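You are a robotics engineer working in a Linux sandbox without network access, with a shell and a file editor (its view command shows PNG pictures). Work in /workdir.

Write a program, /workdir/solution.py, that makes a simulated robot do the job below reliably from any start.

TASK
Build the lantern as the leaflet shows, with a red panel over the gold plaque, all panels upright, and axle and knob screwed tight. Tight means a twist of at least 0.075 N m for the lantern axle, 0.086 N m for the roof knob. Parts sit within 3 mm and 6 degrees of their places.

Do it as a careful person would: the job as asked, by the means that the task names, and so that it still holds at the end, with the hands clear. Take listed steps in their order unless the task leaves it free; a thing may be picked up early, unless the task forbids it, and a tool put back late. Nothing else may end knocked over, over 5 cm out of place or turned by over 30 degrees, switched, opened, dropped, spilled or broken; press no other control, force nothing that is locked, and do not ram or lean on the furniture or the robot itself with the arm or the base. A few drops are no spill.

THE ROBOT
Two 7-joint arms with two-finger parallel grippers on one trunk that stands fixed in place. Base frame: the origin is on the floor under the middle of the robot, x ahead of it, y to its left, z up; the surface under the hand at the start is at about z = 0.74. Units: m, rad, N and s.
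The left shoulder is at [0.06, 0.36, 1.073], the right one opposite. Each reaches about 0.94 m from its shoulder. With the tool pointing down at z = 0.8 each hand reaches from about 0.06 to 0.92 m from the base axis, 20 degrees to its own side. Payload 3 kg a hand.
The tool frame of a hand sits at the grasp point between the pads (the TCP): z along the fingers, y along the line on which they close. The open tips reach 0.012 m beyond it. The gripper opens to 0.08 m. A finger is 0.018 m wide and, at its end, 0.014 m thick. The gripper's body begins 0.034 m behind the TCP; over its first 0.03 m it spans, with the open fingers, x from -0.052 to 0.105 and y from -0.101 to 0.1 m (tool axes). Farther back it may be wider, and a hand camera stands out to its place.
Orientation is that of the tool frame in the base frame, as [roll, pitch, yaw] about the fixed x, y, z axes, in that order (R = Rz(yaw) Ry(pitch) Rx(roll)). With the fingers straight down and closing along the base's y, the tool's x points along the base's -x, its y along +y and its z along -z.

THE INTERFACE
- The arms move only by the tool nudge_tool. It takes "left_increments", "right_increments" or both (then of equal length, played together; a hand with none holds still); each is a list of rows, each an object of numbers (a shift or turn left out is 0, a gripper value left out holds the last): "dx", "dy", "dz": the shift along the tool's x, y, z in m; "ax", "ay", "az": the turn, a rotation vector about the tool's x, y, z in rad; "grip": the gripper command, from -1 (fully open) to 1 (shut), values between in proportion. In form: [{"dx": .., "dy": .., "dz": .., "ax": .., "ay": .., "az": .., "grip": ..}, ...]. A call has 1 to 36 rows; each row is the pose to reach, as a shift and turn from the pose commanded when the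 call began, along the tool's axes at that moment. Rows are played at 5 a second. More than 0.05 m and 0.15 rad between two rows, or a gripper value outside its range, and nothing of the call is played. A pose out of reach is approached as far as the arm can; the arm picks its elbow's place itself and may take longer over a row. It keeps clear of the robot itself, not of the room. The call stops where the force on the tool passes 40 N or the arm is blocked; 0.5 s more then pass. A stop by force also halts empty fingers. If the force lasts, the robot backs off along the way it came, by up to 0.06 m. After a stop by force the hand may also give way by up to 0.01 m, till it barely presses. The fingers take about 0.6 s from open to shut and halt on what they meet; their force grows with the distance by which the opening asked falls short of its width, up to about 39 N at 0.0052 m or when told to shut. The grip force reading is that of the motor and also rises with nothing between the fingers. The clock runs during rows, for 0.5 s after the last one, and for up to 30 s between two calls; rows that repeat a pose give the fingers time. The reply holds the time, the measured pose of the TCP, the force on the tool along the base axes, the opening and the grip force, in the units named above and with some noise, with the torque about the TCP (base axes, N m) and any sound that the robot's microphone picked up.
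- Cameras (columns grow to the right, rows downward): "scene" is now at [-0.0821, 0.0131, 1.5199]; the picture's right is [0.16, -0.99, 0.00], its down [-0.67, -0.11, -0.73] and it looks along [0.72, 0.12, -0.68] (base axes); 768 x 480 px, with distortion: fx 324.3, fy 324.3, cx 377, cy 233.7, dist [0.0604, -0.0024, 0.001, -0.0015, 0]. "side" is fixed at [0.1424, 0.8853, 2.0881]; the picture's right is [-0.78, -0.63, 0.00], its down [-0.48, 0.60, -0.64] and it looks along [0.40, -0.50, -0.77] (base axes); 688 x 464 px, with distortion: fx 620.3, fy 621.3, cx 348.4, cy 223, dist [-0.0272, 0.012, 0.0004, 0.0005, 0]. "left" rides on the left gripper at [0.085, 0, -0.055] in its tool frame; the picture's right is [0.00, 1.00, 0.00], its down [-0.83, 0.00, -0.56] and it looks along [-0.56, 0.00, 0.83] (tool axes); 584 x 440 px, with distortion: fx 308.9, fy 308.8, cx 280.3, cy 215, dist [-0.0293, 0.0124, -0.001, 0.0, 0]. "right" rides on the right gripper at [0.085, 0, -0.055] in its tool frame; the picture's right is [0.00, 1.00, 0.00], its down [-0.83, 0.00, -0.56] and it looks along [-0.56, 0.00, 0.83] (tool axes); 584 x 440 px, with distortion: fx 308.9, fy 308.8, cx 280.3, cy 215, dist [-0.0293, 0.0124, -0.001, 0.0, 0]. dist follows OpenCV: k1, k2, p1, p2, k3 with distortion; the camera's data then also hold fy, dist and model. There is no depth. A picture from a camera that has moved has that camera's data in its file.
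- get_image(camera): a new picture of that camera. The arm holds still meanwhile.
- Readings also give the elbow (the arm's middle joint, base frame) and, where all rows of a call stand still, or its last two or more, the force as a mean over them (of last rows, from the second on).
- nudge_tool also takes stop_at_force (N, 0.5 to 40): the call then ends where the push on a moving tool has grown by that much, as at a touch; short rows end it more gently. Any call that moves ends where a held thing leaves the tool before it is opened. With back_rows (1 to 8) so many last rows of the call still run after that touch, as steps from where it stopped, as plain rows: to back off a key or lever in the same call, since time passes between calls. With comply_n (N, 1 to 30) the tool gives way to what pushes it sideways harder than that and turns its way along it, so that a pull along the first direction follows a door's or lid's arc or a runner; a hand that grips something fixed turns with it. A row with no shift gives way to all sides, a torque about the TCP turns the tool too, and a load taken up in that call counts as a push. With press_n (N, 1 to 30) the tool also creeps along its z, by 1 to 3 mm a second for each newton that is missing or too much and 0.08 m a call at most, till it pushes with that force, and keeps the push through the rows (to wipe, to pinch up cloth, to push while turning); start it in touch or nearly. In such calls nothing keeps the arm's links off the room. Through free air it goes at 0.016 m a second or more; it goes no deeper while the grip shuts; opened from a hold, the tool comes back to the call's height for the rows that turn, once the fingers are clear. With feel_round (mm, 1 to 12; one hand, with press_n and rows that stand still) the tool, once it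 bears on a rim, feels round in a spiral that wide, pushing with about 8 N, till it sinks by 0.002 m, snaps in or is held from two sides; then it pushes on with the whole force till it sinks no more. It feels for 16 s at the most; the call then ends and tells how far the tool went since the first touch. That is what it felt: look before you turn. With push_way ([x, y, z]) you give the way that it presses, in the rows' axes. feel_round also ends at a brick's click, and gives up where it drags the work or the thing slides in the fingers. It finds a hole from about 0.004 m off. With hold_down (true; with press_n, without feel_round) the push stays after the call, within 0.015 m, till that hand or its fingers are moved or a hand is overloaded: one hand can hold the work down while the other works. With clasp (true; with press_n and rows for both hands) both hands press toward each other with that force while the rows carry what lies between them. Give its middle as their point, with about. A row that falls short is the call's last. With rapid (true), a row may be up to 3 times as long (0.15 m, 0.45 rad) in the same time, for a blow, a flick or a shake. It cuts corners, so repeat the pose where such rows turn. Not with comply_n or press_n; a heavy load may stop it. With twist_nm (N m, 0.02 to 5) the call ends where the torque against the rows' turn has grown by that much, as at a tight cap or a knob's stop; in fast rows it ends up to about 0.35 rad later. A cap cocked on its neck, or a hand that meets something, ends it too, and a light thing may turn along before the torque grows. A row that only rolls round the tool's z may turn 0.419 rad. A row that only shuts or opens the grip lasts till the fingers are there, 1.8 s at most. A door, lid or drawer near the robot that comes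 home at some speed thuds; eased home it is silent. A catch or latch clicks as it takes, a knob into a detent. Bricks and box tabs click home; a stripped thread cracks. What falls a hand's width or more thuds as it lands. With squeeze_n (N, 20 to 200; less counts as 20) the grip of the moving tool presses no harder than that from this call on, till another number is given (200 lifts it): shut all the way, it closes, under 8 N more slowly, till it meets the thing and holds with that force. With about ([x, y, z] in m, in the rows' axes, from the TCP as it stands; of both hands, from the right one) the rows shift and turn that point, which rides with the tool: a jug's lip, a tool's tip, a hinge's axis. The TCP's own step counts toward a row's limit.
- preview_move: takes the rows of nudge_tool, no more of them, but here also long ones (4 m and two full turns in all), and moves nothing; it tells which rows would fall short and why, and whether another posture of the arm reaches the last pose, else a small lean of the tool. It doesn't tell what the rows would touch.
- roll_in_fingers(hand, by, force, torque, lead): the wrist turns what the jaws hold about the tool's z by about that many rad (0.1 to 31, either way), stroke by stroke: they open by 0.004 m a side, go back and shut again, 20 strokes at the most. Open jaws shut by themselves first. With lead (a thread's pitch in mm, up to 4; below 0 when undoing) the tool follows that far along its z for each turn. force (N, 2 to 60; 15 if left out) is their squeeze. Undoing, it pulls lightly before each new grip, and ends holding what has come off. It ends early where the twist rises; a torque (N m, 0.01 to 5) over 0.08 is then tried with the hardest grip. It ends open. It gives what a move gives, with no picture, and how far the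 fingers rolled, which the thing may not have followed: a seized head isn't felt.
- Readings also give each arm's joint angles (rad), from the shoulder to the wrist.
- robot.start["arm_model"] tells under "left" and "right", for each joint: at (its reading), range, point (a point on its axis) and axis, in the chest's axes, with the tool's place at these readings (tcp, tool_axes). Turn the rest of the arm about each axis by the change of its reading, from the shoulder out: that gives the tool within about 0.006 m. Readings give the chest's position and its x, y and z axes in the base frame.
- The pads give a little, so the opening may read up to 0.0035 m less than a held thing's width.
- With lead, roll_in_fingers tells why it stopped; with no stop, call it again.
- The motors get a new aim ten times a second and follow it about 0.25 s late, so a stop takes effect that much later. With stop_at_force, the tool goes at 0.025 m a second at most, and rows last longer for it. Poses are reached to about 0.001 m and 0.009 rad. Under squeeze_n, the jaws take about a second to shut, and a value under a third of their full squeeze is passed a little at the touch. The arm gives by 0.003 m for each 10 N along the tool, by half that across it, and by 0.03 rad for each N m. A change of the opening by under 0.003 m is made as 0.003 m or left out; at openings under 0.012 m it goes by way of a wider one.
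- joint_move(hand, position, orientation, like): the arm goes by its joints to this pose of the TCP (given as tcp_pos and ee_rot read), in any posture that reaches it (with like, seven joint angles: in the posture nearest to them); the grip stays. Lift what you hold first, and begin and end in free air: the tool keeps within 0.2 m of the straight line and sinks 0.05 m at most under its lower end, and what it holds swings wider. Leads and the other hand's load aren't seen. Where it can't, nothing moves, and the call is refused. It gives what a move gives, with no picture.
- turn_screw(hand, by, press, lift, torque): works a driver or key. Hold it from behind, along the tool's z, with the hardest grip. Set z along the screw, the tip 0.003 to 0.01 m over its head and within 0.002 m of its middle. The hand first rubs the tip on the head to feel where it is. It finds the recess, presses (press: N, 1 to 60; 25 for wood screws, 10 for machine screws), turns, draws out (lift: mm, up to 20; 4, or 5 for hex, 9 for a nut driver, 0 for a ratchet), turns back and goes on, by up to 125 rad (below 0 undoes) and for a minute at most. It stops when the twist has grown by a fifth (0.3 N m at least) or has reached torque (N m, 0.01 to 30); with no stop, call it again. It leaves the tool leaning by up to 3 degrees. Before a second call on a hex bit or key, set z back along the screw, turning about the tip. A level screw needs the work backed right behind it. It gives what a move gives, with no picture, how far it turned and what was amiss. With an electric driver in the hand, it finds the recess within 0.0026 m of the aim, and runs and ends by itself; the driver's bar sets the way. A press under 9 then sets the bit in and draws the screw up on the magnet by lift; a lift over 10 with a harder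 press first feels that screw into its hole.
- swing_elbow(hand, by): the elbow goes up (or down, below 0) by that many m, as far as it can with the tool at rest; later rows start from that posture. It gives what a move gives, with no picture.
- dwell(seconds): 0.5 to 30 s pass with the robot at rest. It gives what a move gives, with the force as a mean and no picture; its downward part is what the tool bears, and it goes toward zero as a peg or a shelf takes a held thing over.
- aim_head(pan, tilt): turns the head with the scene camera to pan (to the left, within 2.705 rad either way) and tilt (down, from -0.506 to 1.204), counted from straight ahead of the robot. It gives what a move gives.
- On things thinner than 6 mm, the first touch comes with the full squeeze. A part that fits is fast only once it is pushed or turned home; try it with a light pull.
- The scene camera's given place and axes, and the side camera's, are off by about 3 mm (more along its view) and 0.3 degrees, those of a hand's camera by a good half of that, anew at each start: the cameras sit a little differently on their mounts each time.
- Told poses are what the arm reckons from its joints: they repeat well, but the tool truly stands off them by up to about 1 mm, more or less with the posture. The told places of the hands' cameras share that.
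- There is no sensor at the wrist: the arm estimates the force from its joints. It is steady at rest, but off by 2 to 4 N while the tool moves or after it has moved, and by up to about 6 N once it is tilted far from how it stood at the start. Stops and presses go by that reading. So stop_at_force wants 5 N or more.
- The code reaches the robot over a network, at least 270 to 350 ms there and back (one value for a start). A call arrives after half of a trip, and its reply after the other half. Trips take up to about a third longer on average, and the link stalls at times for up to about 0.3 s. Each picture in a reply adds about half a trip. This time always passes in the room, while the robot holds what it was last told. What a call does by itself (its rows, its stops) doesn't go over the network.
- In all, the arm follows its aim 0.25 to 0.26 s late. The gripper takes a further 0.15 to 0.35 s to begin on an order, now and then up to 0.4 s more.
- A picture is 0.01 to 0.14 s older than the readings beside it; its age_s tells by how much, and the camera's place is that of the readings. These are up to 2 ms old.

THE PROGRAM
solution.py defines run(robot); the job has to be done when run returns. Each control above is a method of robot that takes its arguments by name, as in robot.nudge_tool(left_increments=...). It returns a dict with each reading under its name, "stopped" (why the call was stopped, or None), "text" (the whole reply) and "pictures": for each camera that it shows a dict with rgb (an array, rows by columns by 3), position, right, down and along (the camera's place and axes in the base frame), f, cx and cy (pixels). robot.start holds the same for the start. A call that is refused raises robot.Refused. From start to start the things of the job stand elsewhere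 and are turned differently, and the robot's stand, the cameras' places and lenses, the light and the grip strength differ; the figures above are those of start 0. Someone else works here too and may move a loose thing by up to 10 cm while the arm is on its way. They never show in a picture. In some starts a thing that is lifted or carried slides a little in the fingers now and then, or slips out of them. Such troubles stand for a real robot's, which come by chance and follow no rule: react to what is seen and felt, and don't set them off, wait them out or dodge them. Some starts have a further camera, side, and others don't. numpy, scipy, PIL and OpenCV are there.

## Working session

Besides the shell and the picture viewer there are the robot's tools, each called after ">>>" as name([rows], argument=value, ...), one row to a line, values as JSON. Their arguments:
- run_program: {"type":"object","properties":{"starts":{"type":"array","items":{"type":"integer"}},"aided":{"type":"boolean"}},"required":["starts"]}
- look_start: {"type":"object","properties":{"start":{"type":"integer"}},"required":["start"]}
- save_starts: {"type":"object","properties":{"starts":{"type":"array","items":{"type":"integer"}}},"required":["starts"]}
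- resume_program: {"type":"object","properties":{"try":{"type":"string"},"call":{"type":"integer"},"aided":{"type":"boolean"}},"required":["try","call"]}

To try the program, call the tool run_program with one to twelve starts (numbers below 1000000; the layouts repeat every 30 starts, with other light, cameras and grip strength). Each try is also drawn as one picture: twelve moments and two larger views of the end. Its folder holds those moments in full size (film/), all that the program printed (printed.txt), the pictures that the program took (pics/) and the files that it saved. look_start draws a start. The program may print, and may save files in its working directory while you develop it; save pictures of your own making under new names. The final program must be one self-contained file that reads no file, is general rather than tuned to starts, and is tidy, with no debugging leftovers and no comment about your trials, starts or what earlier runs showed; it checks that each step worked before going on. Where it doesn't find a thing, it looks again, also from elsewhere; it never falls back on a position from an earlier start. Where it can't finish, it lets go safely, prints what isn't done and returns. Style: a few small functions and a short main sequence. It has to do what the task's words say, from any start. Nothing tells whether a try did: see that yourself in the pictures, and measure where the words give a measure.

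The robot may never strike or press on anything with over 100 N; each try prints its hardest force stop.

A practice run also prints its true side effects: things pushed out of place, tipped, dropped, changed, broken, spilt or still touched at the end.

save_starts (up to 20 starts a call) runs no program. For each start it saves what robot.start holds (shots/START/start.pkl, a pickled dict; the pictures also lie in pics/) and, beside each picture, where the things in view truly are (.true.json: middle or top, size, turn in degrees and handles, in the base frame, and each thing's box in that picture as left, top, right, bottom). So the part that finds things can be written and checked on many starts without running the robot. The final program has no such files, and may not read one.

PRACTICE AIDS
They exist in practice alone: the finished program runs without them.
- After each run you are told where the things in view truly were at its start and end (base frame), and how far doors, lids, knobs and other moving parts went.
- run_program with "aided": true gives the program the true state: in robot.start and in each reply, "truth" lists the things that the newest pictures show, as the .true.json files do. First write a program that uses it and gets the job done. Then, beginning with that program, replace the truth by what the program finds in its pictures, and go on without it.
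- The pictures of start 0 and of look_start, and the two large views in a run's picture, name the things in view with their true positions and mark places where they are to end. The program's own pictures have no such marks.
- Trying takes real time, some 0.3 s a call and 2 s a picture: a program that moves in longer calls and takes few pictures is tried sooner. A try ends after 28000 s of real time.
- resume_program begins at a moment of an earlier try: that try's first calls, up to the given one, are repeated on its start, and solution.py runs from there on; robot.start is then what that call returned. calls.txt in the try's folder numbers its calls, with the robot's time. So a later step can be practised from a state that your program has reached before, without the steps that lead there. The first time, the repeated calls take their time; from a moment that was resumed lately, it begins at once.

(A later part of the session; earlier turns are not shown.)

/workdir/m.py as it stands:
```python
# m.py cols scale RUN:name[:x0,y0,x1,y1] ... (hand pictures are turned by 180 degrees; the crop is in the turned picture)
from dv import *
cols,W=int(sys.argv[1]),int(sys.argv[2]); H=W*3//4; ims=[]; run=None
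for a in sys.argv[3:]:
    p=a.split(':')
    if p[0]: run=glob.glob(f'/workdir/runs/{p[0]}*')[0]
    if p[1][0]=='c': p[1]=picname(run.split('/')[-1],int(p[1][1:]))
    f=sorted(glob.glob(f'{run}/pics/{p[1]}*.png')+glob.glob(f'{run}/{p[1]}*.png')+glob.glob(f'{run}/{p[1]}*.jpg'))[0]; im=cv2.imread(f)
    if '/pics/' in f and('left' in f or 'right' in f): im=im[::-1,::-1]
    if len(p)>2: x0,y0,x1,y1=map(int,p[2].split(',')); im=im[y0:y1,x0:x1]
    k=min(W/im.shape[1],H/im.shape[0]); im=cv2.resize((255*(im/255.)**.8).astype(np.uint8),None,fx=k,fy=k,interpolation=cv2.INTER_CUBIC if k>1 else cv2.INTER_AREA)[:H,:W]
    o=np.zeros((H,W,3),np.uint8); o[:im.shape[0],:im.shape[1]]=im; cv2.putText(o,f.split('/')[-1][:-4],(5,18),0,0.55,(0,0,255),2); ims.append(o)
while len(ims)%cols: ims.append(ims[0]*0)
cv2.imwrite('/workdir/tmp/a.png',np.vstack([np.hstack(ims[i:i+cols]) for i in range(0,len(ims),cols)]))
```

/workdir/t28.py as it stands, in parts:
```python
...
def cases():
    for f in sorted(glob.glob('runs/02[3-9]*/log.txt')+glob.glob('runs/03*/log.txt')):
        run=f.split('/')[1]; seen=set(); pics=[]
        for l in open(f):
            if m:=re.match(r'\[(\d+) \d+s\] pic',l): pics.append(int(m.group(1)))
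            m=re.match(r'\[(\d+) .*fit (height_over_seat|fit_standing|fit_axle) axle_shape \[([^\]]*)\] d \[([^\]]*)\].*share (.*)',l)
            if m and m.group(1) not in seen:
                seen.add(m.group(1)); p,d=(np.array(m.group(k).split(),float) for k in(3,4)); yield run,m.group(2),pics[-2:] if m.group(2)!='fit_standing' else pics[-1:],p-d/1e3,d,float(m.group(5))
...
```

View /workdir/tmp/a.png

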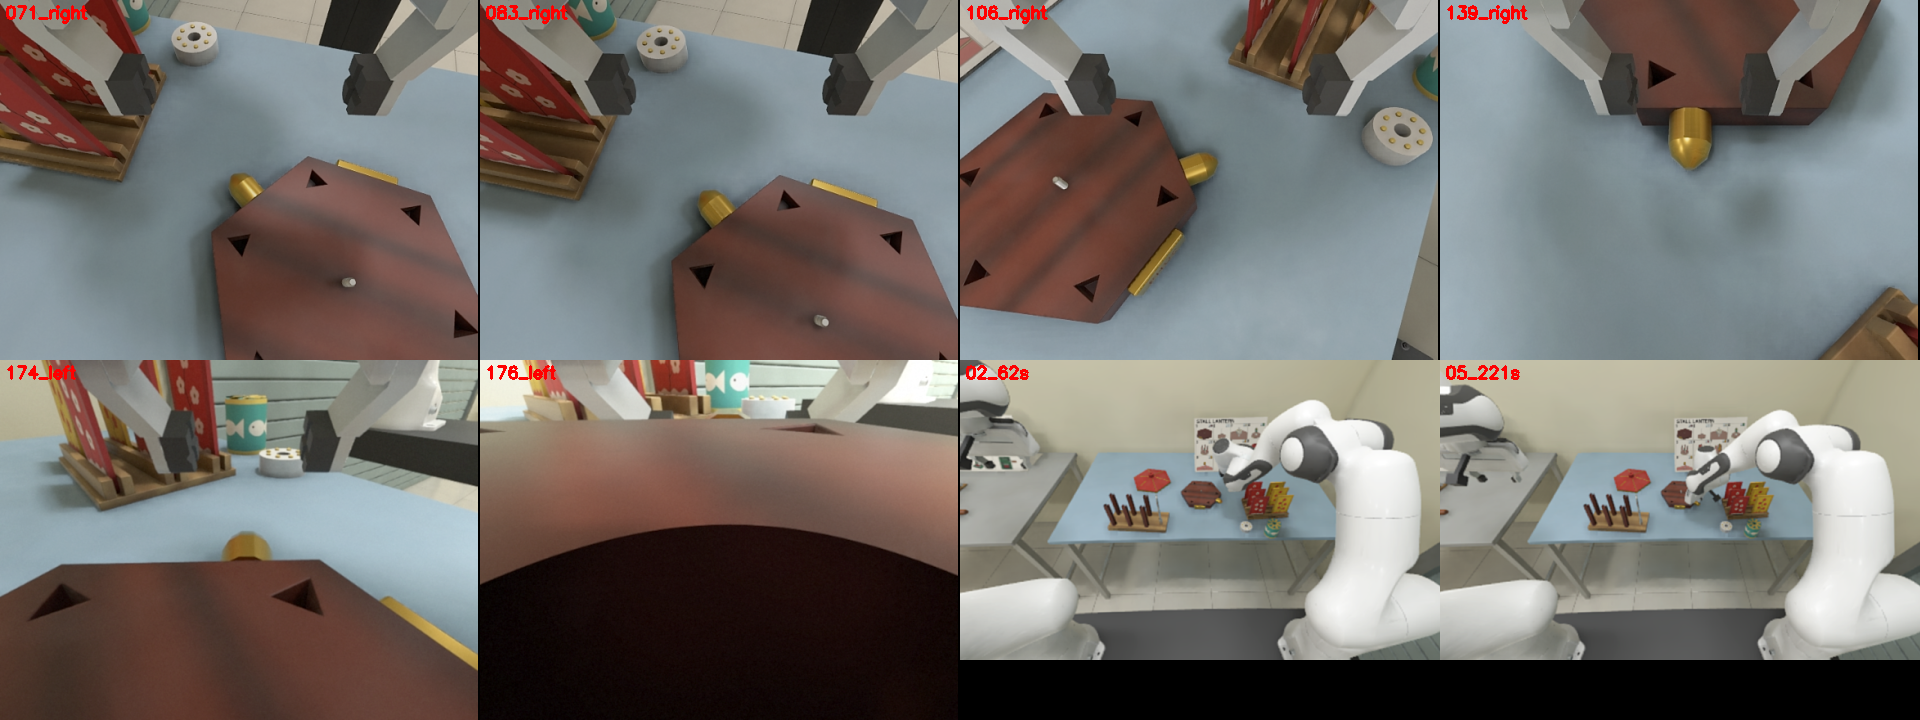

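```bash
cd /workdir && grep -B2 "has slipped" runs/0[23]*/log.txt | grep -E "nudge|slipped" | sed 's/runs\/...//; s/\/log.txt//; s/ F \[.*\] o / o /; s/q \[[^]]*\]//; s/  */ /g' | cut -c1-210 | grep -B1 slipped | grep -v '^--' | cut -c1-200; grep -c "" /dev/null; for f in runs/02[3-9]*/log.txt runs/03*/log.txt; do echo -n "$(echo $f | cut -c15-18):$(grep -c '> take' $f) "; done
```

```text
_start132-[113 366s] nudge l 35 [0.5763, 0.2705, 0.9402] o 0.0 19.3 stopped in row 5 (left hand): the held thing left the tool; the commanded pose is now the measured one
_start132:[113 366s] PRINT trouble: the post 1 has slipped out of the fingers
_start91-[242 754s] nudge l 12 [0.6855, 0.4423, 0.8329] o 0.0335 0.1 stopped in row 10 (left hand): the held thing left the tool; the commanded pose is now the measured one
_start91:[242 754s] PRINT trouble: the drum has slipped out of the fingers
_start139-[12 29s] nudge l 35 [0.7349, 0.1274, 0.8677] o 0.0456 0.1 stopped in row 14 (left hand): the held thing left the tool; the commanded pose is now the measured one
_start139:[12 29s] PRINT trouble: the drum has slipped out of the fingers
_start139-[253 751s] nudge l 27 [0.7601, 0.3188, 0.9171] o 0.0 31.7 stopped in row 6 (left hand): the held thing left the tool; the commanded pose is now the measured one
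_start139:[253 751s] PRINT trouble: the post 4 has slipped out of the fingers
_start139-[403 1140s] nudge r 35 [0.829, -0.1817, 0.907] o 0.0 34.4 stopped in row 4 (right hand): the held thing left the tool; the commanded pose is now the measured one
_start139:[403 1140s] PRINT trouble: the red panel 3 has slipped out of the fingers
0
36/l:0 42/l:0 48/l:0 49/l:0 37/l:0 43/l:0 51/l:0 55/l:0 60/l:0 61/l:0 62/l:0 63/l:0 65/l:0 66/l:0 68/l:0 69/l:0 60/l:0 70/l:13 71/l:6 72/l:5 73/l:3 102/:6 76/l:18 79/l:19 90/l:20 106/:20 109/:21 120/:15 132/:20 107/:4 117/:7 91/l:9 98/l:9 139/:17 150/:15 152/:8 162/:23 
```

```bash
cd /workdir && W=170 ./l 032_start162 85 300 'PRINT|DROP|stop_at_force.: 8|press_n|located|plan|> (take|hand_o|draw|drag|stand|lay)|see_held|see_lan|fit_axle|roll_' | sed 's/q \[.*\] TOUCH/TOUCH/; s/q \[[^]]*\]//; s/F \[[^]]*\]//; s/stopped in row 1 (left hand): //; s/the left tool went since the first touch/went/' | awk '!/see_held/ || (seen[$1]++>0)' | cut -c1-135 | head -75
```

```text
[89 227s] DROP axle
[91 230s] PRINT trouble: injected drop
[103 262s] fit see_held axle [.6303 -.0074 .8021] d [.9 -.1 .7] [-1 -3 -1] share .23
[103 262s] PRINT trouble: the axle isnt seen in the fingers
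[115 294s] fit see_held axle [.6293 -.0059 .7905] d [2.2 -.9 -.4] [-5 -9 -2] share .31
[115 294s] fit see_lantern base [.6272 -.0043 .7403] d [.6 -.2 .3] [0 0 6] share 1.00
[119 300s] nudge l 7 {sf: 8} [.6294 -.0036 .9434]  o .007 23.0 TOUCH4
[120 301s] nudge l 5 {sf: 8} [.6299 -.004 .9434]  o .007 23.2 TOUCH3
[121 319s] nudge l 1 {press_n: 10 feel_round: 4} [.6302 -.0055 .9434]  o .007 23.3  went: [.00
[123 320s] fit see_held axle [.6327 -.0048 .7791] d [1.1 -1 -6.6] [-5 -5 -1] share .71
[123 320s] fit see_lantern base [.6274 -.0042 .7403] d [.2 .1 .3] [0 0 0] share 1.00
[126 325s] nudge l 6 {sf: 8} [.6276 -.005 .9435]  o .007 23.3 TOUCH5
[127 326s] nudge l 4 {sf: 8} [.6279 -.0054 .9435]  o .007 22.9 TOUCH3
[128 344s] nudge l 1 {press_n: 10 feel_round: 4} [.6269 -.006 .9435]  o .007 23.1  went: [-.
[130 345s] fit see_held axle [.6315 -.0092 .7772] d [6 -3.6 -7.9] [-18 -30 2] share .67
[130 345s] fit see_lantern base [.6275 -.0042 .7402] d [0 0 .2] [0 0 -1] share 1.00
[134 351s] nudge l 6 {sf: 8} [.6286 -.0042 .9433]  o .007 23.3 TOUCH5
[135 352s] nudge l 4 {sf: 8} [.6288 -.0045 .9433]  o .007 22.6 TOUCH3
[136 370s] nudge l 1 {press_n: 10 feel_round: 4} [.6288 -.006 .9434]  o .007 23.2  went: [-.000
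[138 371s] fit see_held axle [.6321 -.0085 .7769] d [5.4 -3.5 -8.6] [-18 -28 -1] share .65
[138 371s] fit see_lantern base [.6274 -.0043 .7402] d [0 0 .2] [0 0 0] share .98
[141 376s] nudge l 6 {sf: 8} [.626 -.0023 .9436]  o .007 23.3 TOUCH5
[142 377s] nudge l 4 {sf: 8} [.6267 -.0026 .9436]  o .007 23.2 TOUCH3
[143 395s] nudge l 1 {press_n: 10 feel_round: 4} [.6259 -.0042 .9435]  o .007 23.2  went: [-.00
[145 396s] fit see_held axle [.6291 -.0064 .7828] d [5 -3.1 -2.5] [-15 -24 0] share .63
[145 396s] fit see_lantern base [.6272 -.0042 .7402] d [-.3 0 .2] [0 0 -1] share 1.00
[149 402s] nudge l 6 {sf: 8} [.6254 -.0052 .9436]  o .007 23.0 TOUCH6
[150 403s] nudge l 4 {sf: 8} [.6257 -.0047 .9436]  o .007 22.9 TOUCH3
[151 421s] nudge l 1 {press_n: 10 feel_round: 4} [.6265 -.0052 .9436]  o .007 22.2  went: [.000
[152 422s] PRINT trouble: the axle doesnt go in
[164 453s] fit see_held axle [.6327 -.0069 .7863] d [3.9 -2.7 -4.2] [-13 -20 -4] share .60
[164 453s] fit see_lantern base [.6275 -.0041 .7403] d [.6 .3 .3] [0 0 1] share .98
[168 459s] nudge l 6 {sf: 8} [.6268 -.0036 .9435]  o .007 23.2 TOUCH6
[169 461s] nudge l 4 {sf: 8} [.6274 -.0035 .9434]  o .007 23.3 TOUCH3
[170 478s] nudge l 1 {press_n: 10 feel_round: 4} [.6273 -.0039 .9433]  o .0073 23.6  went: [
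[172 479s] fit see_held axle [.631 -.0057 .7836] d [3.8 -1.7 -2.2] [-9 -18 5] share .65
[172 479s] fit see_lantern base [.6273 -.0041 .7403] d [-.2 .1 .3] [0 0 1] share 1.00
[176 485s] nudge l 6 {sf: 8} [.6252 -.0028 .9434]  o .0073 23.1 TOUCH6
[177 487s] nudge l 4 {sf: 8} [.6254 -.0031 .9434]  o .007 22.9 TOUCH3
[178 504s] nudge l 1 {press_n: 10 feel_round: 4} [.6247 -.0042 .9431]  o .0073 23.3  went: [-.0
[180 506s] fit see_held axle [.6302 -.0085 .7838] d [4.7 -2.9 -1.6] [-14 -23 -1] share .61
[180 506s] fit see_lantern base [.6276 -.0042 .7402] d [.2 -.1 .2] [0 0 0] share 1.00
[182 510s] nudge l 6 {sf: 8} [.6266 -.0021 .9434]  o .0073 23.1 TOUCH6
[183 512s] nudge l 3 {sf: 8} [.6264 -.0024 .9434]  o .0073 23.2 TOUCH3
[184 529s] nudge l 1 {press_n: 10 feel_round: 4} [.6269 -.0022 .9433]  o .0073 23.2  went: [.
[186 530s] fit see_held axle [.6343 -.0077 .7782] d [5.1 -3.5 -7.1] [-19 -28 -4] share .70
[186 530s] fit see_lantern base [.6273 -.0042 .7401] d [-.2 -.1 .1] [0 0 0] share .99
[189 535s] nudge l 6 {sf: 8} [.6236 -.0015 .9429]  o .0073 23.0 TOUCH6
[190 537s] nudge l 3 {sf: 8} [.6231 -.0016 .9429]  o .0073 22.5 TOUCH3
[191 554s] nudge l 1 {press_n: 10 feel_round: 4} [.6227 -.0014 .9429]  o .0073 22.9  went: [-
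[193 556s] fit see_held axle [.633 -.0078 .7794] d [7.5 -5.3 -6.7] [-27 -39 -11] share .68
[193 556s] fit see_lantern base [.6273 -.0039 .7403] d [0 .3 .3] [0 0 0] share .99
[195 559s] nudge l 6 {sf: 8} [.6233 -.0035 .9568]  o .0073 22.8 TOUCH4
[196 560s] nudge l 5 {sf: 8} [.6235 -.0031 .9568]  o .0073 22.8 TOUCH3
[197 578s] nudge l 1 {press_n: 10 feel_round: 4} [.6229 -.0044 .9568]  o .0073 22.9  went: [-
[198 579s] PRINT trouble: the axle doesnt go in
[202 586s] > lay_down left
[204 591s] fit see_held axle [.6806 .1346 .7526] d [.7 .5 -7.2] [1 -8 2] share .74
[208 600s] > lay_down right
[229 650s] located [.6803 .1329 .8338] [0 0 1] axis [0 0 1]
[229 650s] plan axle left [0 0 .168] .0075 twists .08 .02 stretch .574 .589 cost .0 .0 lean .00 [.6266 -.0041 .764] .0s
[229 650s] > take axle left
[238 673s] fit see_held axle [.6287 -.0049 .7899] d [1.1 -.9 0] [-5 -6 0] share .92
[238 673s] fit see_lantern base [.6275 -.0042 .7404] d [.9 -.1 .4] [0 0 2] share 1.00
[242 679s] nudge l 6 {sf: 8} [.6282 -.0043 .9347]  o .0073 23.4 
[248 688s] fit see_lantern base [.6296 -.0057 .7401] d [2.1 -1.5 .1] [0 0 -3] share .94
[248 688s] fit fit_axle axle [.6297 -.0054 .7653] d [.1 .4 3.3] [2 2 0] share .78
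[255 768s] roll_ l 0 {by: 16 force: 60 torque: .2 lead: 1.5} [.6294 -.0052 .9321]  o .0146 .0  fingers rolled: 16.005 strokes: 7
[262 842s] roll_ l 0 {by: 16 force: 60 torque: .2 lead: 1.5} [.6286 -.004 .931]  o .0146 .0  fingers rolled: 15.533 strokes: 6
[269 889s] roll_ l 0 {by: 11 force: 60 torque: .2 lead: 1.5} [.6301 -.0092 .9247]  o .0 18.4  the grip shut on nothing fingers r
[275 901s] PRINT trouble: the left hand met something on its way to the axle
```

```bash
cd /workdir && grep "pic " runs/032_start162/log.txt | awk '{n=substr($1,2)+0; if(n>668&&n<860) printf "%d%s ",n,substr($4,1,1)}'; python m.py 3 640 032_start162:c713 :c680 :c698 :c699 :c675 :c677
```

```text
669r 675r 677r 680l 682l 684l 698l 699r 702l 703r 706l 707r 708s 711l 713l 715l 717l 721l 730l 732l 734l 736l 740l 742l 752l 754l 759l 761l 766l 768l 773l 775l 780l 782l 787l 789l 794l 796l 801l 803l 808l 810l 815l 817l 829l 830r 833l 834r 837l 838r 839s 842l 844l 846l 848l 850l 855l 857l 
```

```bash
cd /workdir; ls; wc -l src/*.py; nproc
```

```text
build.py
dv.py
e.py
e9.py
ed.py
exp1.py
exp2.py
explib.py
geo.py
hs.py
l
lg.py
m.py
pics
runs
shots
solution.py
src
src_v5
src_v6
src_v7
src_v8
src_v9
start0
t1.py
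t10.py
t11.py
t12.py
t13.py
t14.py
t15.py
t16.py
t17.py
t18.py
t19.py
t2.py
t20.py
t21.py
t22.py
t23.py
t24.py
t25.py
t26.py
t27.py
t28.py
t29.py
t3.py
t4.py
t5.py
t6.py
t7.py
t8.py
t9.py
t_mock.py
t_plan.py
t_search.py
tmp
vw.py
  116 src/a_head.py
   96 src/c_view.py
  153 src/d_models.py
  146 src/e_search.py
  182 src/f_hand.py
  188 src/g_scene.py
  244 src/h_look.py
  274 src/i_handle.py
  139 src/j_steps.py
   84 src/k_main.py
  102 src/z_dev.py
 1724 total
2
```

```bash
cd /workdir; cat src/a_head.py src/c_view.py src/d_models.py
```

```text
"""Builds the stall lantern: axle, lamp, drum, posts, red and yellow panels, roof, knob."""
import copy
from contextlib import suppress
from functools import partial

import cv2
import numpy as np
from scipy.spatial.transform import Rotation

X, Y, Z = np.eye(3)
PI = np.pi


class Trouble(Exception):
    """A step can't be finished."""


class OutOfReach(Trouble):
    """No hand gets at a thing."""


def turn(vector):
    return Rotation.from_rotvec(vector).as_matrix()


def rotvec(matrix):
    return Rotation.from_matrix(matrix).as_rotvec()


def squared(axes):
    """These axes, free of rounding errors."""
    return turn(rotvec(axes))


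def heading(angle):
    angle = np.asarray(angle, float)
    return np.stack([np.cos(angle), np.sin(angle), 0 * angle], -1)


def bearing(vector):
    return np.arctan2(vector[1], vector[0])


def wrap(angle, period=2 * PI):
    return (angle + period / 2) % period - period / 2


def norm(vector):
    return np.linalg.norm(vector, axis=-1)


def unit(vector):
    return vector / np.maximum(norm(vector), 1e-9)[..., None]


def at(point, z):
    return np.array([point[0], point[1], z])


class Pose:
    """A place p and axes R."""

    def __init__(self, p, R=np.eye(3)):
        self.p, self.R = np.array(p, float), R

    def __matmul__(self, other):
        if isinstance(other, Pose):
            return Pose(self @ other.p, self.R @ other.R)
        return np.asarray(other) @ self.R.T + self.p

    def inverse(self):
        return Pose(-self.p @ self.R, self.R.T)

    def shifted(self, vector):
        return Pose(self.p + vector, self.R)

    @property
    def yaw(self):
        return bearing(self.R[:, 0])


class Grip(Pose):
    """The tool's pose in a part's frame, the width that the fingers meet there, and the grip's drawback."""

    def __init__(self, p, R, width, cost=0):
        super().__init__(p, R)
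        self.width, self.cost, self.opening = width, cost, min(width + 0.018, 0.08)


def standing(point, yaw=0.0):
    return Pose(point, turn(yaw * Z))


def down(yaw, lean=0.0):
    """Axes of a tool that points down; at yaw 0 its camera is on the robot's side, and lean raises the camera."""
    return turn(yaw * Z) @ turn((PI + lean) * Y)


def tilt(axes):
    """The shortest turn that takes a tool from pointing down to these axes' z."""
    return unit(np.cross(axes[:, 2], Z)) * np.arccos(np.clip(-axes[2, 2], -1, 1))


def between(first, last, part):
    return Pose(first.p + part * (last.p - first.p), first.R @ turn(part * rotvec(first.R.T @ last.R)))


TABLE = 0.74
SIXTHS = np.arange(6) * PI / 3
ROUND = np.arange(24) * PI / 12
SOCKET = 0.0853  # from the middle of the base
LEAD = 0.0015  # of both threads
FREE_AIR = 1.2
AXLE_TOP = 0.2095  # over the table, as are all heights on the lantern


# ---------------------------------------------------------------- pictures

class View:
    """A picture with its camera; colours are logarithms, so shade is an offset."""

    def __init__(self, picture, shift=(0, 0, 0)):
        axes = np.array([picture[k] for k in ("right", "down", "along")]).T
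        self.camera = Pose(picture["position"], squared(axes)) @ Pose(shift)
        self.focal = np.array([picture["f"], picture.get("fy", picture["f"])])
        self.centre = np.array([picture["cx"], picture["cy"]])
        self.dist = picture.get("dist", np.zeros(5))
        self.colour = np.log(cv2.GaussianBlur(picture["rgb"].astype(np.float32), (0, 0), 0.7) + 12)
        self.free = np.ones(self.colour.shape[:2], np.float32)

    def project(self, points):
        local = self.camera.inverse() @ points
        xy = np.clip(local[..., :2] / np.maximum(local[..., 2:], 1e-3), -1.6, 1.6)
        x, y, r2 = xy[..., 0], xy[..., 1], (xy ** 2).sum(-1)
        k1, k2, p1, p2, k3 = self.dist
        xy = xy * (1 + r2 * (k1 + r2 * (k2 + r2 * k3)))[..., None]
        xy += np.stack([2 * p1 * x * y + p2 * (r2 + 2 * x * x), p1 * (r2 + 2 * y * y) + 2 * p2 * x * y], -1)
        return xy * self.focal + self.centre

    def without(self, *bodies):
        """The same view, less what these convex bodies cover."""
        other = copy.copy(self)
        other.free = self.free.copy()
        for points in bodies:
            cv2.fillConvexPoly(other.free, cv2.convexHull(self.project(points).round().astype(np.int32)), 0)
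        return other


def sample(image, pixels):
    pixels = pixels.astype(np.float32)
    return cv2.remap(image, pixels[..., 0], pixels[..., 1], cv2.INTER_LINEAR)


def find_edges(view, points, tangents, contrast, reach):
    """For points on a model's edges: the normal in the picture, the edge's offset along it, its strength.

    contrast weighs the three colours so that they rise toward the right of the tangent; zeros take any edge.
    """
    pixels = view.project(points)
    along = unit(view.project(points + 1e-4 * tangents) - pixels)
    normal = along[:, ::-1] * [-1, 1]
    steps = np.arange(-reach - 1.5, reach + 1.6, 0.5)
    line = pixels[:, None] + steps[:, None] * normal[:, None]
    profile = sum(sample(view.colour, line + side * along[:, None]) for side in (-1, 0, 1)) / 3
    rise = (profile[:, 4:] - profile[:, :-4]) / 2
    rise = np.where(contrast.any(1)[:, None], np.einsum("nsc,nc->ns", rise, contrast), norm(rise) / 1.7)
    peak = (rise[:, 1:-1] >= rise[:, :-2]) & (rise[:, 1:-1] >= rise[:, 2:])
    merit = peak * np.sqrt(rise[:, 1:-1].clip(0)) * np.exp(-0.5 * (steps[3:-3] / reach) ** 2)
    best, rows = merit.argmax(1) + 1, np.arange(len(points))
    before, top, after = (rise[rows, best + k] for k in (-1, 0, 1))
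    between = np.clip(0.25 * (before - after) / np.minimum(before - 2 * top + after, -1e-6), -0.5, 0.5)
    seen = sample(view.free, line[:, [0, len(steps) // 2, -1]]).min(1) > 0.99
    return normal, steps[2:-2][best] + between, np.clip(top / 0.06 - 0.3, 0, 1) * (merit.max(1) > 0) * seen, seen


def fit(views, shape, pose, spread, frame=None, start=0, reaches=(12, 8, 5, 3, 2, 2)):
    """Moves a thing till its shape's edges lie on the pictures' edges; gives its pose and the share that do.

    spread is how far it may shift along and turn about the axes of frame.
    """
    frame = Pose(frame.p, squared(frame.R)) if frame else Pose(pose.p)
    inner, spread, value = frame.inverse() @ pose, np.array(spread, float), np.zeros(6) + start

    def moved(x):
        return frame @ Pose(x[:3] * spread[:3], turn(x[3:] * spread[3:])) @ inner

    for reach in reaches:
        now, near = moved(value), [moved(value + step) for step in np.eye(6) / 100]
        rows, hits, count = [], 0, 0
        for view in views:
            points, tangents, contrast = map(np.concatenate, zip(*shape(now.inverse() @ view.camera.p)))
            normal, gap, weight, seen = find_edges(view, now @ points, tangents @ now.R.T, contrast, reach)
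            slopes = (view.project(np.array([other @ points for other in near])) - view.project(now @ points)) * 100
            rows.append(np.c_[(slopes * normal).sum(2).T, gap, weight])
            hits, count = hits + weight[abs(gap) < 1.2].sum(), count + seen.sum()
        rows = np.vstack(rows)
        slopes, gap, weight, step = rows[:, :6], rows[:, 6], rows[:, 7], np.zeros(6)
        for scale in (0.6, 0.4, 0.25, 0.2):
            trust = weight / (1 + ((gap - slopes @ step) / (scale * reach)) ** 2) ** 2 / 2
            step = np.linalg.solve((slopes.T * trust) @ slopes + np.eye(6), (slopes.T * trust) @ gap - value)
        value = value + step
    return moved(value), hits / max(count, 0.4 * len(rows))


def best_fit(views, shape, pose, spread, frame=None):
    """The best of fits begun all over the spread."""
    starts = [np.zeros(6)] + [s * step for step, size in zip(np.eye(6), spread) for s in (1, -1) if size]
    tries = [fit(views, shape, pose, spread, frame, start) for start in starts]
    found, _ = max(tries, key=lambda result: result[1])
    return max(tries[0], fit(views, shape, found, spread, frame, reaches=(3, 2, 2)), key=lambda result: result[1])


# ---------------------------------------------------------------- shapes: the edges that a camera at eye sees

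LIGHTER, BLUER, REDDER, ANY = np.ones(3) / 3, np.array([-0.6, 0, 0.6]), np.array([0.6, -0.6, 0]), np.zeros(3)
GOLDEN = np.array([0, 0.6, -0.6])


def edge(first, last, count, contrast=ANY):
    """Samples of a straight edge: points, tangents and contrast."""
    first, last = np.array(first, float), np.array(last, float)
    points = first + ((np.arange(count) + 1) / (count + 1))[:, None] * (last - first)
    return points, np.tile(unit(last - first), (count, 1)), np.tile(contrast, (count, 1))


def arc(radius, z, count, contrast=ANY, first=0.0, last=2 * PI):
    """Samples of a level circle; seen from above, contrast rises outward."""
    angle = first + (np.arange(count) + 0.5) / count * (last - first)
    return radius * heading(angle) + z * Z, heading(angle + PI / 2), np.tile(contrast, (count, 1))


def ring(radius, z, sides=16, first=0.0):
    return radius * heading(first + np.arange(sides) * 2 * PI / sides) + z * Z


def outline(corners, count, contrast=ANY):
    return [edge(a, b, count, contrast) for a, b in zip(corners, np.roll(corners, -1, 0))]


def half_seen(eye, radius):
    return np.arccos(min(radius / norm(eye[:2]), 1))


def flanks(eye, radius, low, high, count, contrast=ANY):
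    """The two outlines of an upright cylinder."""
    left, right = (radius * heading(bearing(eye) + s * half_seen(eye, radius)) for s in (-1, 1))
    return [edge(left + high * Z, left + low * Z, count, contrast), edge(right + low * Z, right + high * Z, count, contrast)]


def near_rim(eye, radius, z, count, contrast=ANY):
    return arc(radius, z, count, contrast, bearing(eye) - half_seen(eye, radius), bearing(eye) + half_seen(eye, radius))


def far_rim(eye, radius, z, count, contrast=ANY):
    return arc(radius, z, count, contrast, bearing(eye) + half_seen(eye, radius), bearing(eye) - half_seen(eye, radius) + 2 * PI)


def silhouette(eye, points, spacing, contrast):
    """The outline of the convex body that these points span."""
    ahead = unit(points.mean(0) - eye)
    right = unit(np.cross(ahead, (0.3, 0.5, 0.8)))
    rays = points - eye
    flat = np.c_[rays @ right, rays @ np.cross(ahead, right)] / (rays @ ahead)[:, None]
    corners = points[cv2.convexHull(flat.astype(np.float32), clockwise=True, returnPoints=False)[:, 0]]
    return [edge(a, b, 1 + int(norm(b - a) / spacing), contrast) for a, b in zip(corners, np.roll(corners, -1, 0))]


def box(x, y, low, high):
    return np.array([(a * x, b * y, z) for z in (low, high) for a, b in ((1, 1), (-1, 1), (-1, -1), (1, -1))])


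def base_shape(eye):
    sockets = [outline(ring(0.0102, 0.022, 3, a) + SOCKET * heading(a), 3, LIGHTER) for a in SIXTHS]
    sides = outline(ring(0.1097, 0.022, 6), 12, BLUER)
    sides[0] = [samples[[0, 1, 10, 11]] for samples in sides[0]]  # beside the plaque
    return sum(sockets, sides)


def axle_shape(eye):
    shoulder = [arc(0.0068, 0.041, 6, ANY, bearing(eye) + first, bearing(eye) + first + 0.75) for first in (1.6, -2.35)]
    shoulder.append(arc(0.00375, 0.0433, 14, LIGHTER, bearing(eye) - 1, bearing(eye) + 1))
    chamfer = [edge(at(0.0028 * side, 0.1875), at(0.0036 * side, 0.184), 4) for side in heading(bearing(eye) + np.array([PI, -PI]) / 2)]
    return shoulder + chamfer + flanks(eye, 0.0068, 0.012, 0.04, 4) + flanks(eye, 0.00375, 0.045, 0.185, 16) + [far_rim(eye, 0.0028, 0.1875, 14)]


def lamp_shape(eye):
    return flanks(eye, 0.027, 0, 0.02, 5) + [near_rim(eye, 0.027, 0, 16), far_rim(eye, 0.027, 0.0203, 20),
                                             near_rim(eye, 0.027, 0.0203, 10), arc(0.0075, 0.0203, 12, LIGHTER)]


def drum_shape(eye):
    bands = [near_rim(eye, 0.0287, z, 14, s * GOLDEN) for z, s in ((0, -1), (0.005, 1), (0.0644, -1), (0.07, 1))]
    return bands + flanks(eye, 0.0287, 0.005, 0.064, 10) + [far_rim(eye, 0.0287, 0.07, 14)]


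def post_shape(eye):
    parts = flanks(eye, 0.0116, 0.014, 0.13, 24, LIGHTER) + [near_rim(eye, 0.0116, 0.012, 8, LIGHTER)]
    from_above = eye[2] > 0.139 + 0.2 * norm(eye[:2])
    for groove in SIXTHS[::2]:
        ends, inner = (groove + 0.45, groove + 1.644), 0.0054 * heading(groove + PI / 3) + 0.139 * Z
        if from_above:
            parts += [arc(0.0108, 0.139, 5, ANY, *ends)] + [edge(inner, at(0.0108 * heading(a), 0.139), 3) for a in ends]
        for s in (1, -1):
            lip = 0.0116 * heading(groove + s * 0.244)
            if unit(eye[:2]) @ unit(lip[:2]) > 0.4:
                parts.append(edge(lip + 0.014 * Z, lip + 0.127 * Z, 12, s * LIGHTER))
    if not from_above:
        tenon = np.vstack([ring(0.0066, 0, 3), ring(0.0098, 0.002, 3), ring(0.0098, 0.012, 3)])
        parts += silhouette(eye, tenon, 0.0015, ANY) + flanks(eye, 0.0116, 0.128, 0.138, 8, LIGHTER)
    return parts


def panel_shape(eye, contrast):
    corners = box(0.0375, 0.0025, 0, 0.123)
    ends = [edge(corners[4], corners[7], 4), edge(corners[5], corners[6], 4)]
    return silhouette(eye, corners, 0.004, contrast) + [ends[int(eye[0] < 0)]]


def panel_top_shape(eye):
    return [edge((-0.03, y, 0.123), (0.03, y, 0.123), 20) for y in (-0.0025, 0.0025)]


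def roof_shape(eye):
    ribs = [edge(at(0.025 * heading(a), 0.033) + side, at(0.1 * heading(a), 0.0163) + side, 8, -s * REDDER)
            for a in SIXTHS for s in (1, -1) for side in [s * 0.0019 * heading(a + PI / 2)]]
    return ribs + outline(ring(0.1117, 0.0127, 6), 12, -REDDER) + [arc(0.0042, 0.055, 10, LIGHTER), arc(0.015, 0.055, 20)]


KNOB_BODY = np.vstack([ring(r, z, 24) for r, z in ((0.0122, 0), (0.0122, 0.0206), (0.0085, 0.0278), (0.0024, 0.033))])


def knob_shape(eye):
    return silhouette(eye, KNOB_BODY, 0.004, -GOLDEN)


def block_shape(eye):
    return outline(box(0.056, 0.1335, 0.02, 0.02)[:4], 20, BLUER)


def comb_shape(eye):
    return silhouette(eye, box(0.1, 0.069, 0, 0.008), 0.008, BLUER)


def tip_shape(eye, low):
    """The axle from this height up."""
    return flanks(eye, 0.00375, low, 0.185, 16) + [arc(0.0031, 0.1873, 12)] + [near_rim(eye, 0.00375, 0.17, 14, -LIGHTER)] * (low < 0.17)


def group(*members):
    """One shape made of several, each given with its pose."""
    return lambda eye: [(pose @ points, tangents @ pose.R.T, contrast) for shape, pose in members
                        for points, tangents, contrast in shape(pose.inverse() @ eye)]


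def pads_shape(eye):
    """The dark pads of the open fingers, in the tool frame."""
    parts = []
    for s in (1, -1):
        parts += [edge((0.0085, s * 0.0495, 0.0096), (0.0085, s * 0.0495, -0.0058), 16, -s * LIGHTER),
                  edge((0.0085, s * 0.0481, -0.0058), (-0.0081, s * 0.0481, -0.0058), 14, -s * LIGHTER),
                  edge((0.0085, s * 0.042, 0.0096), (0.0085, s * 0.0495, 0.0096), 8, -s * LIGHTER),
                  edge((-0.0081, s * 0.0481, -0.0058), (-0.0081, s * 0.042, -0.0058), 8, -s * LIGHTER)]
    return parts
```

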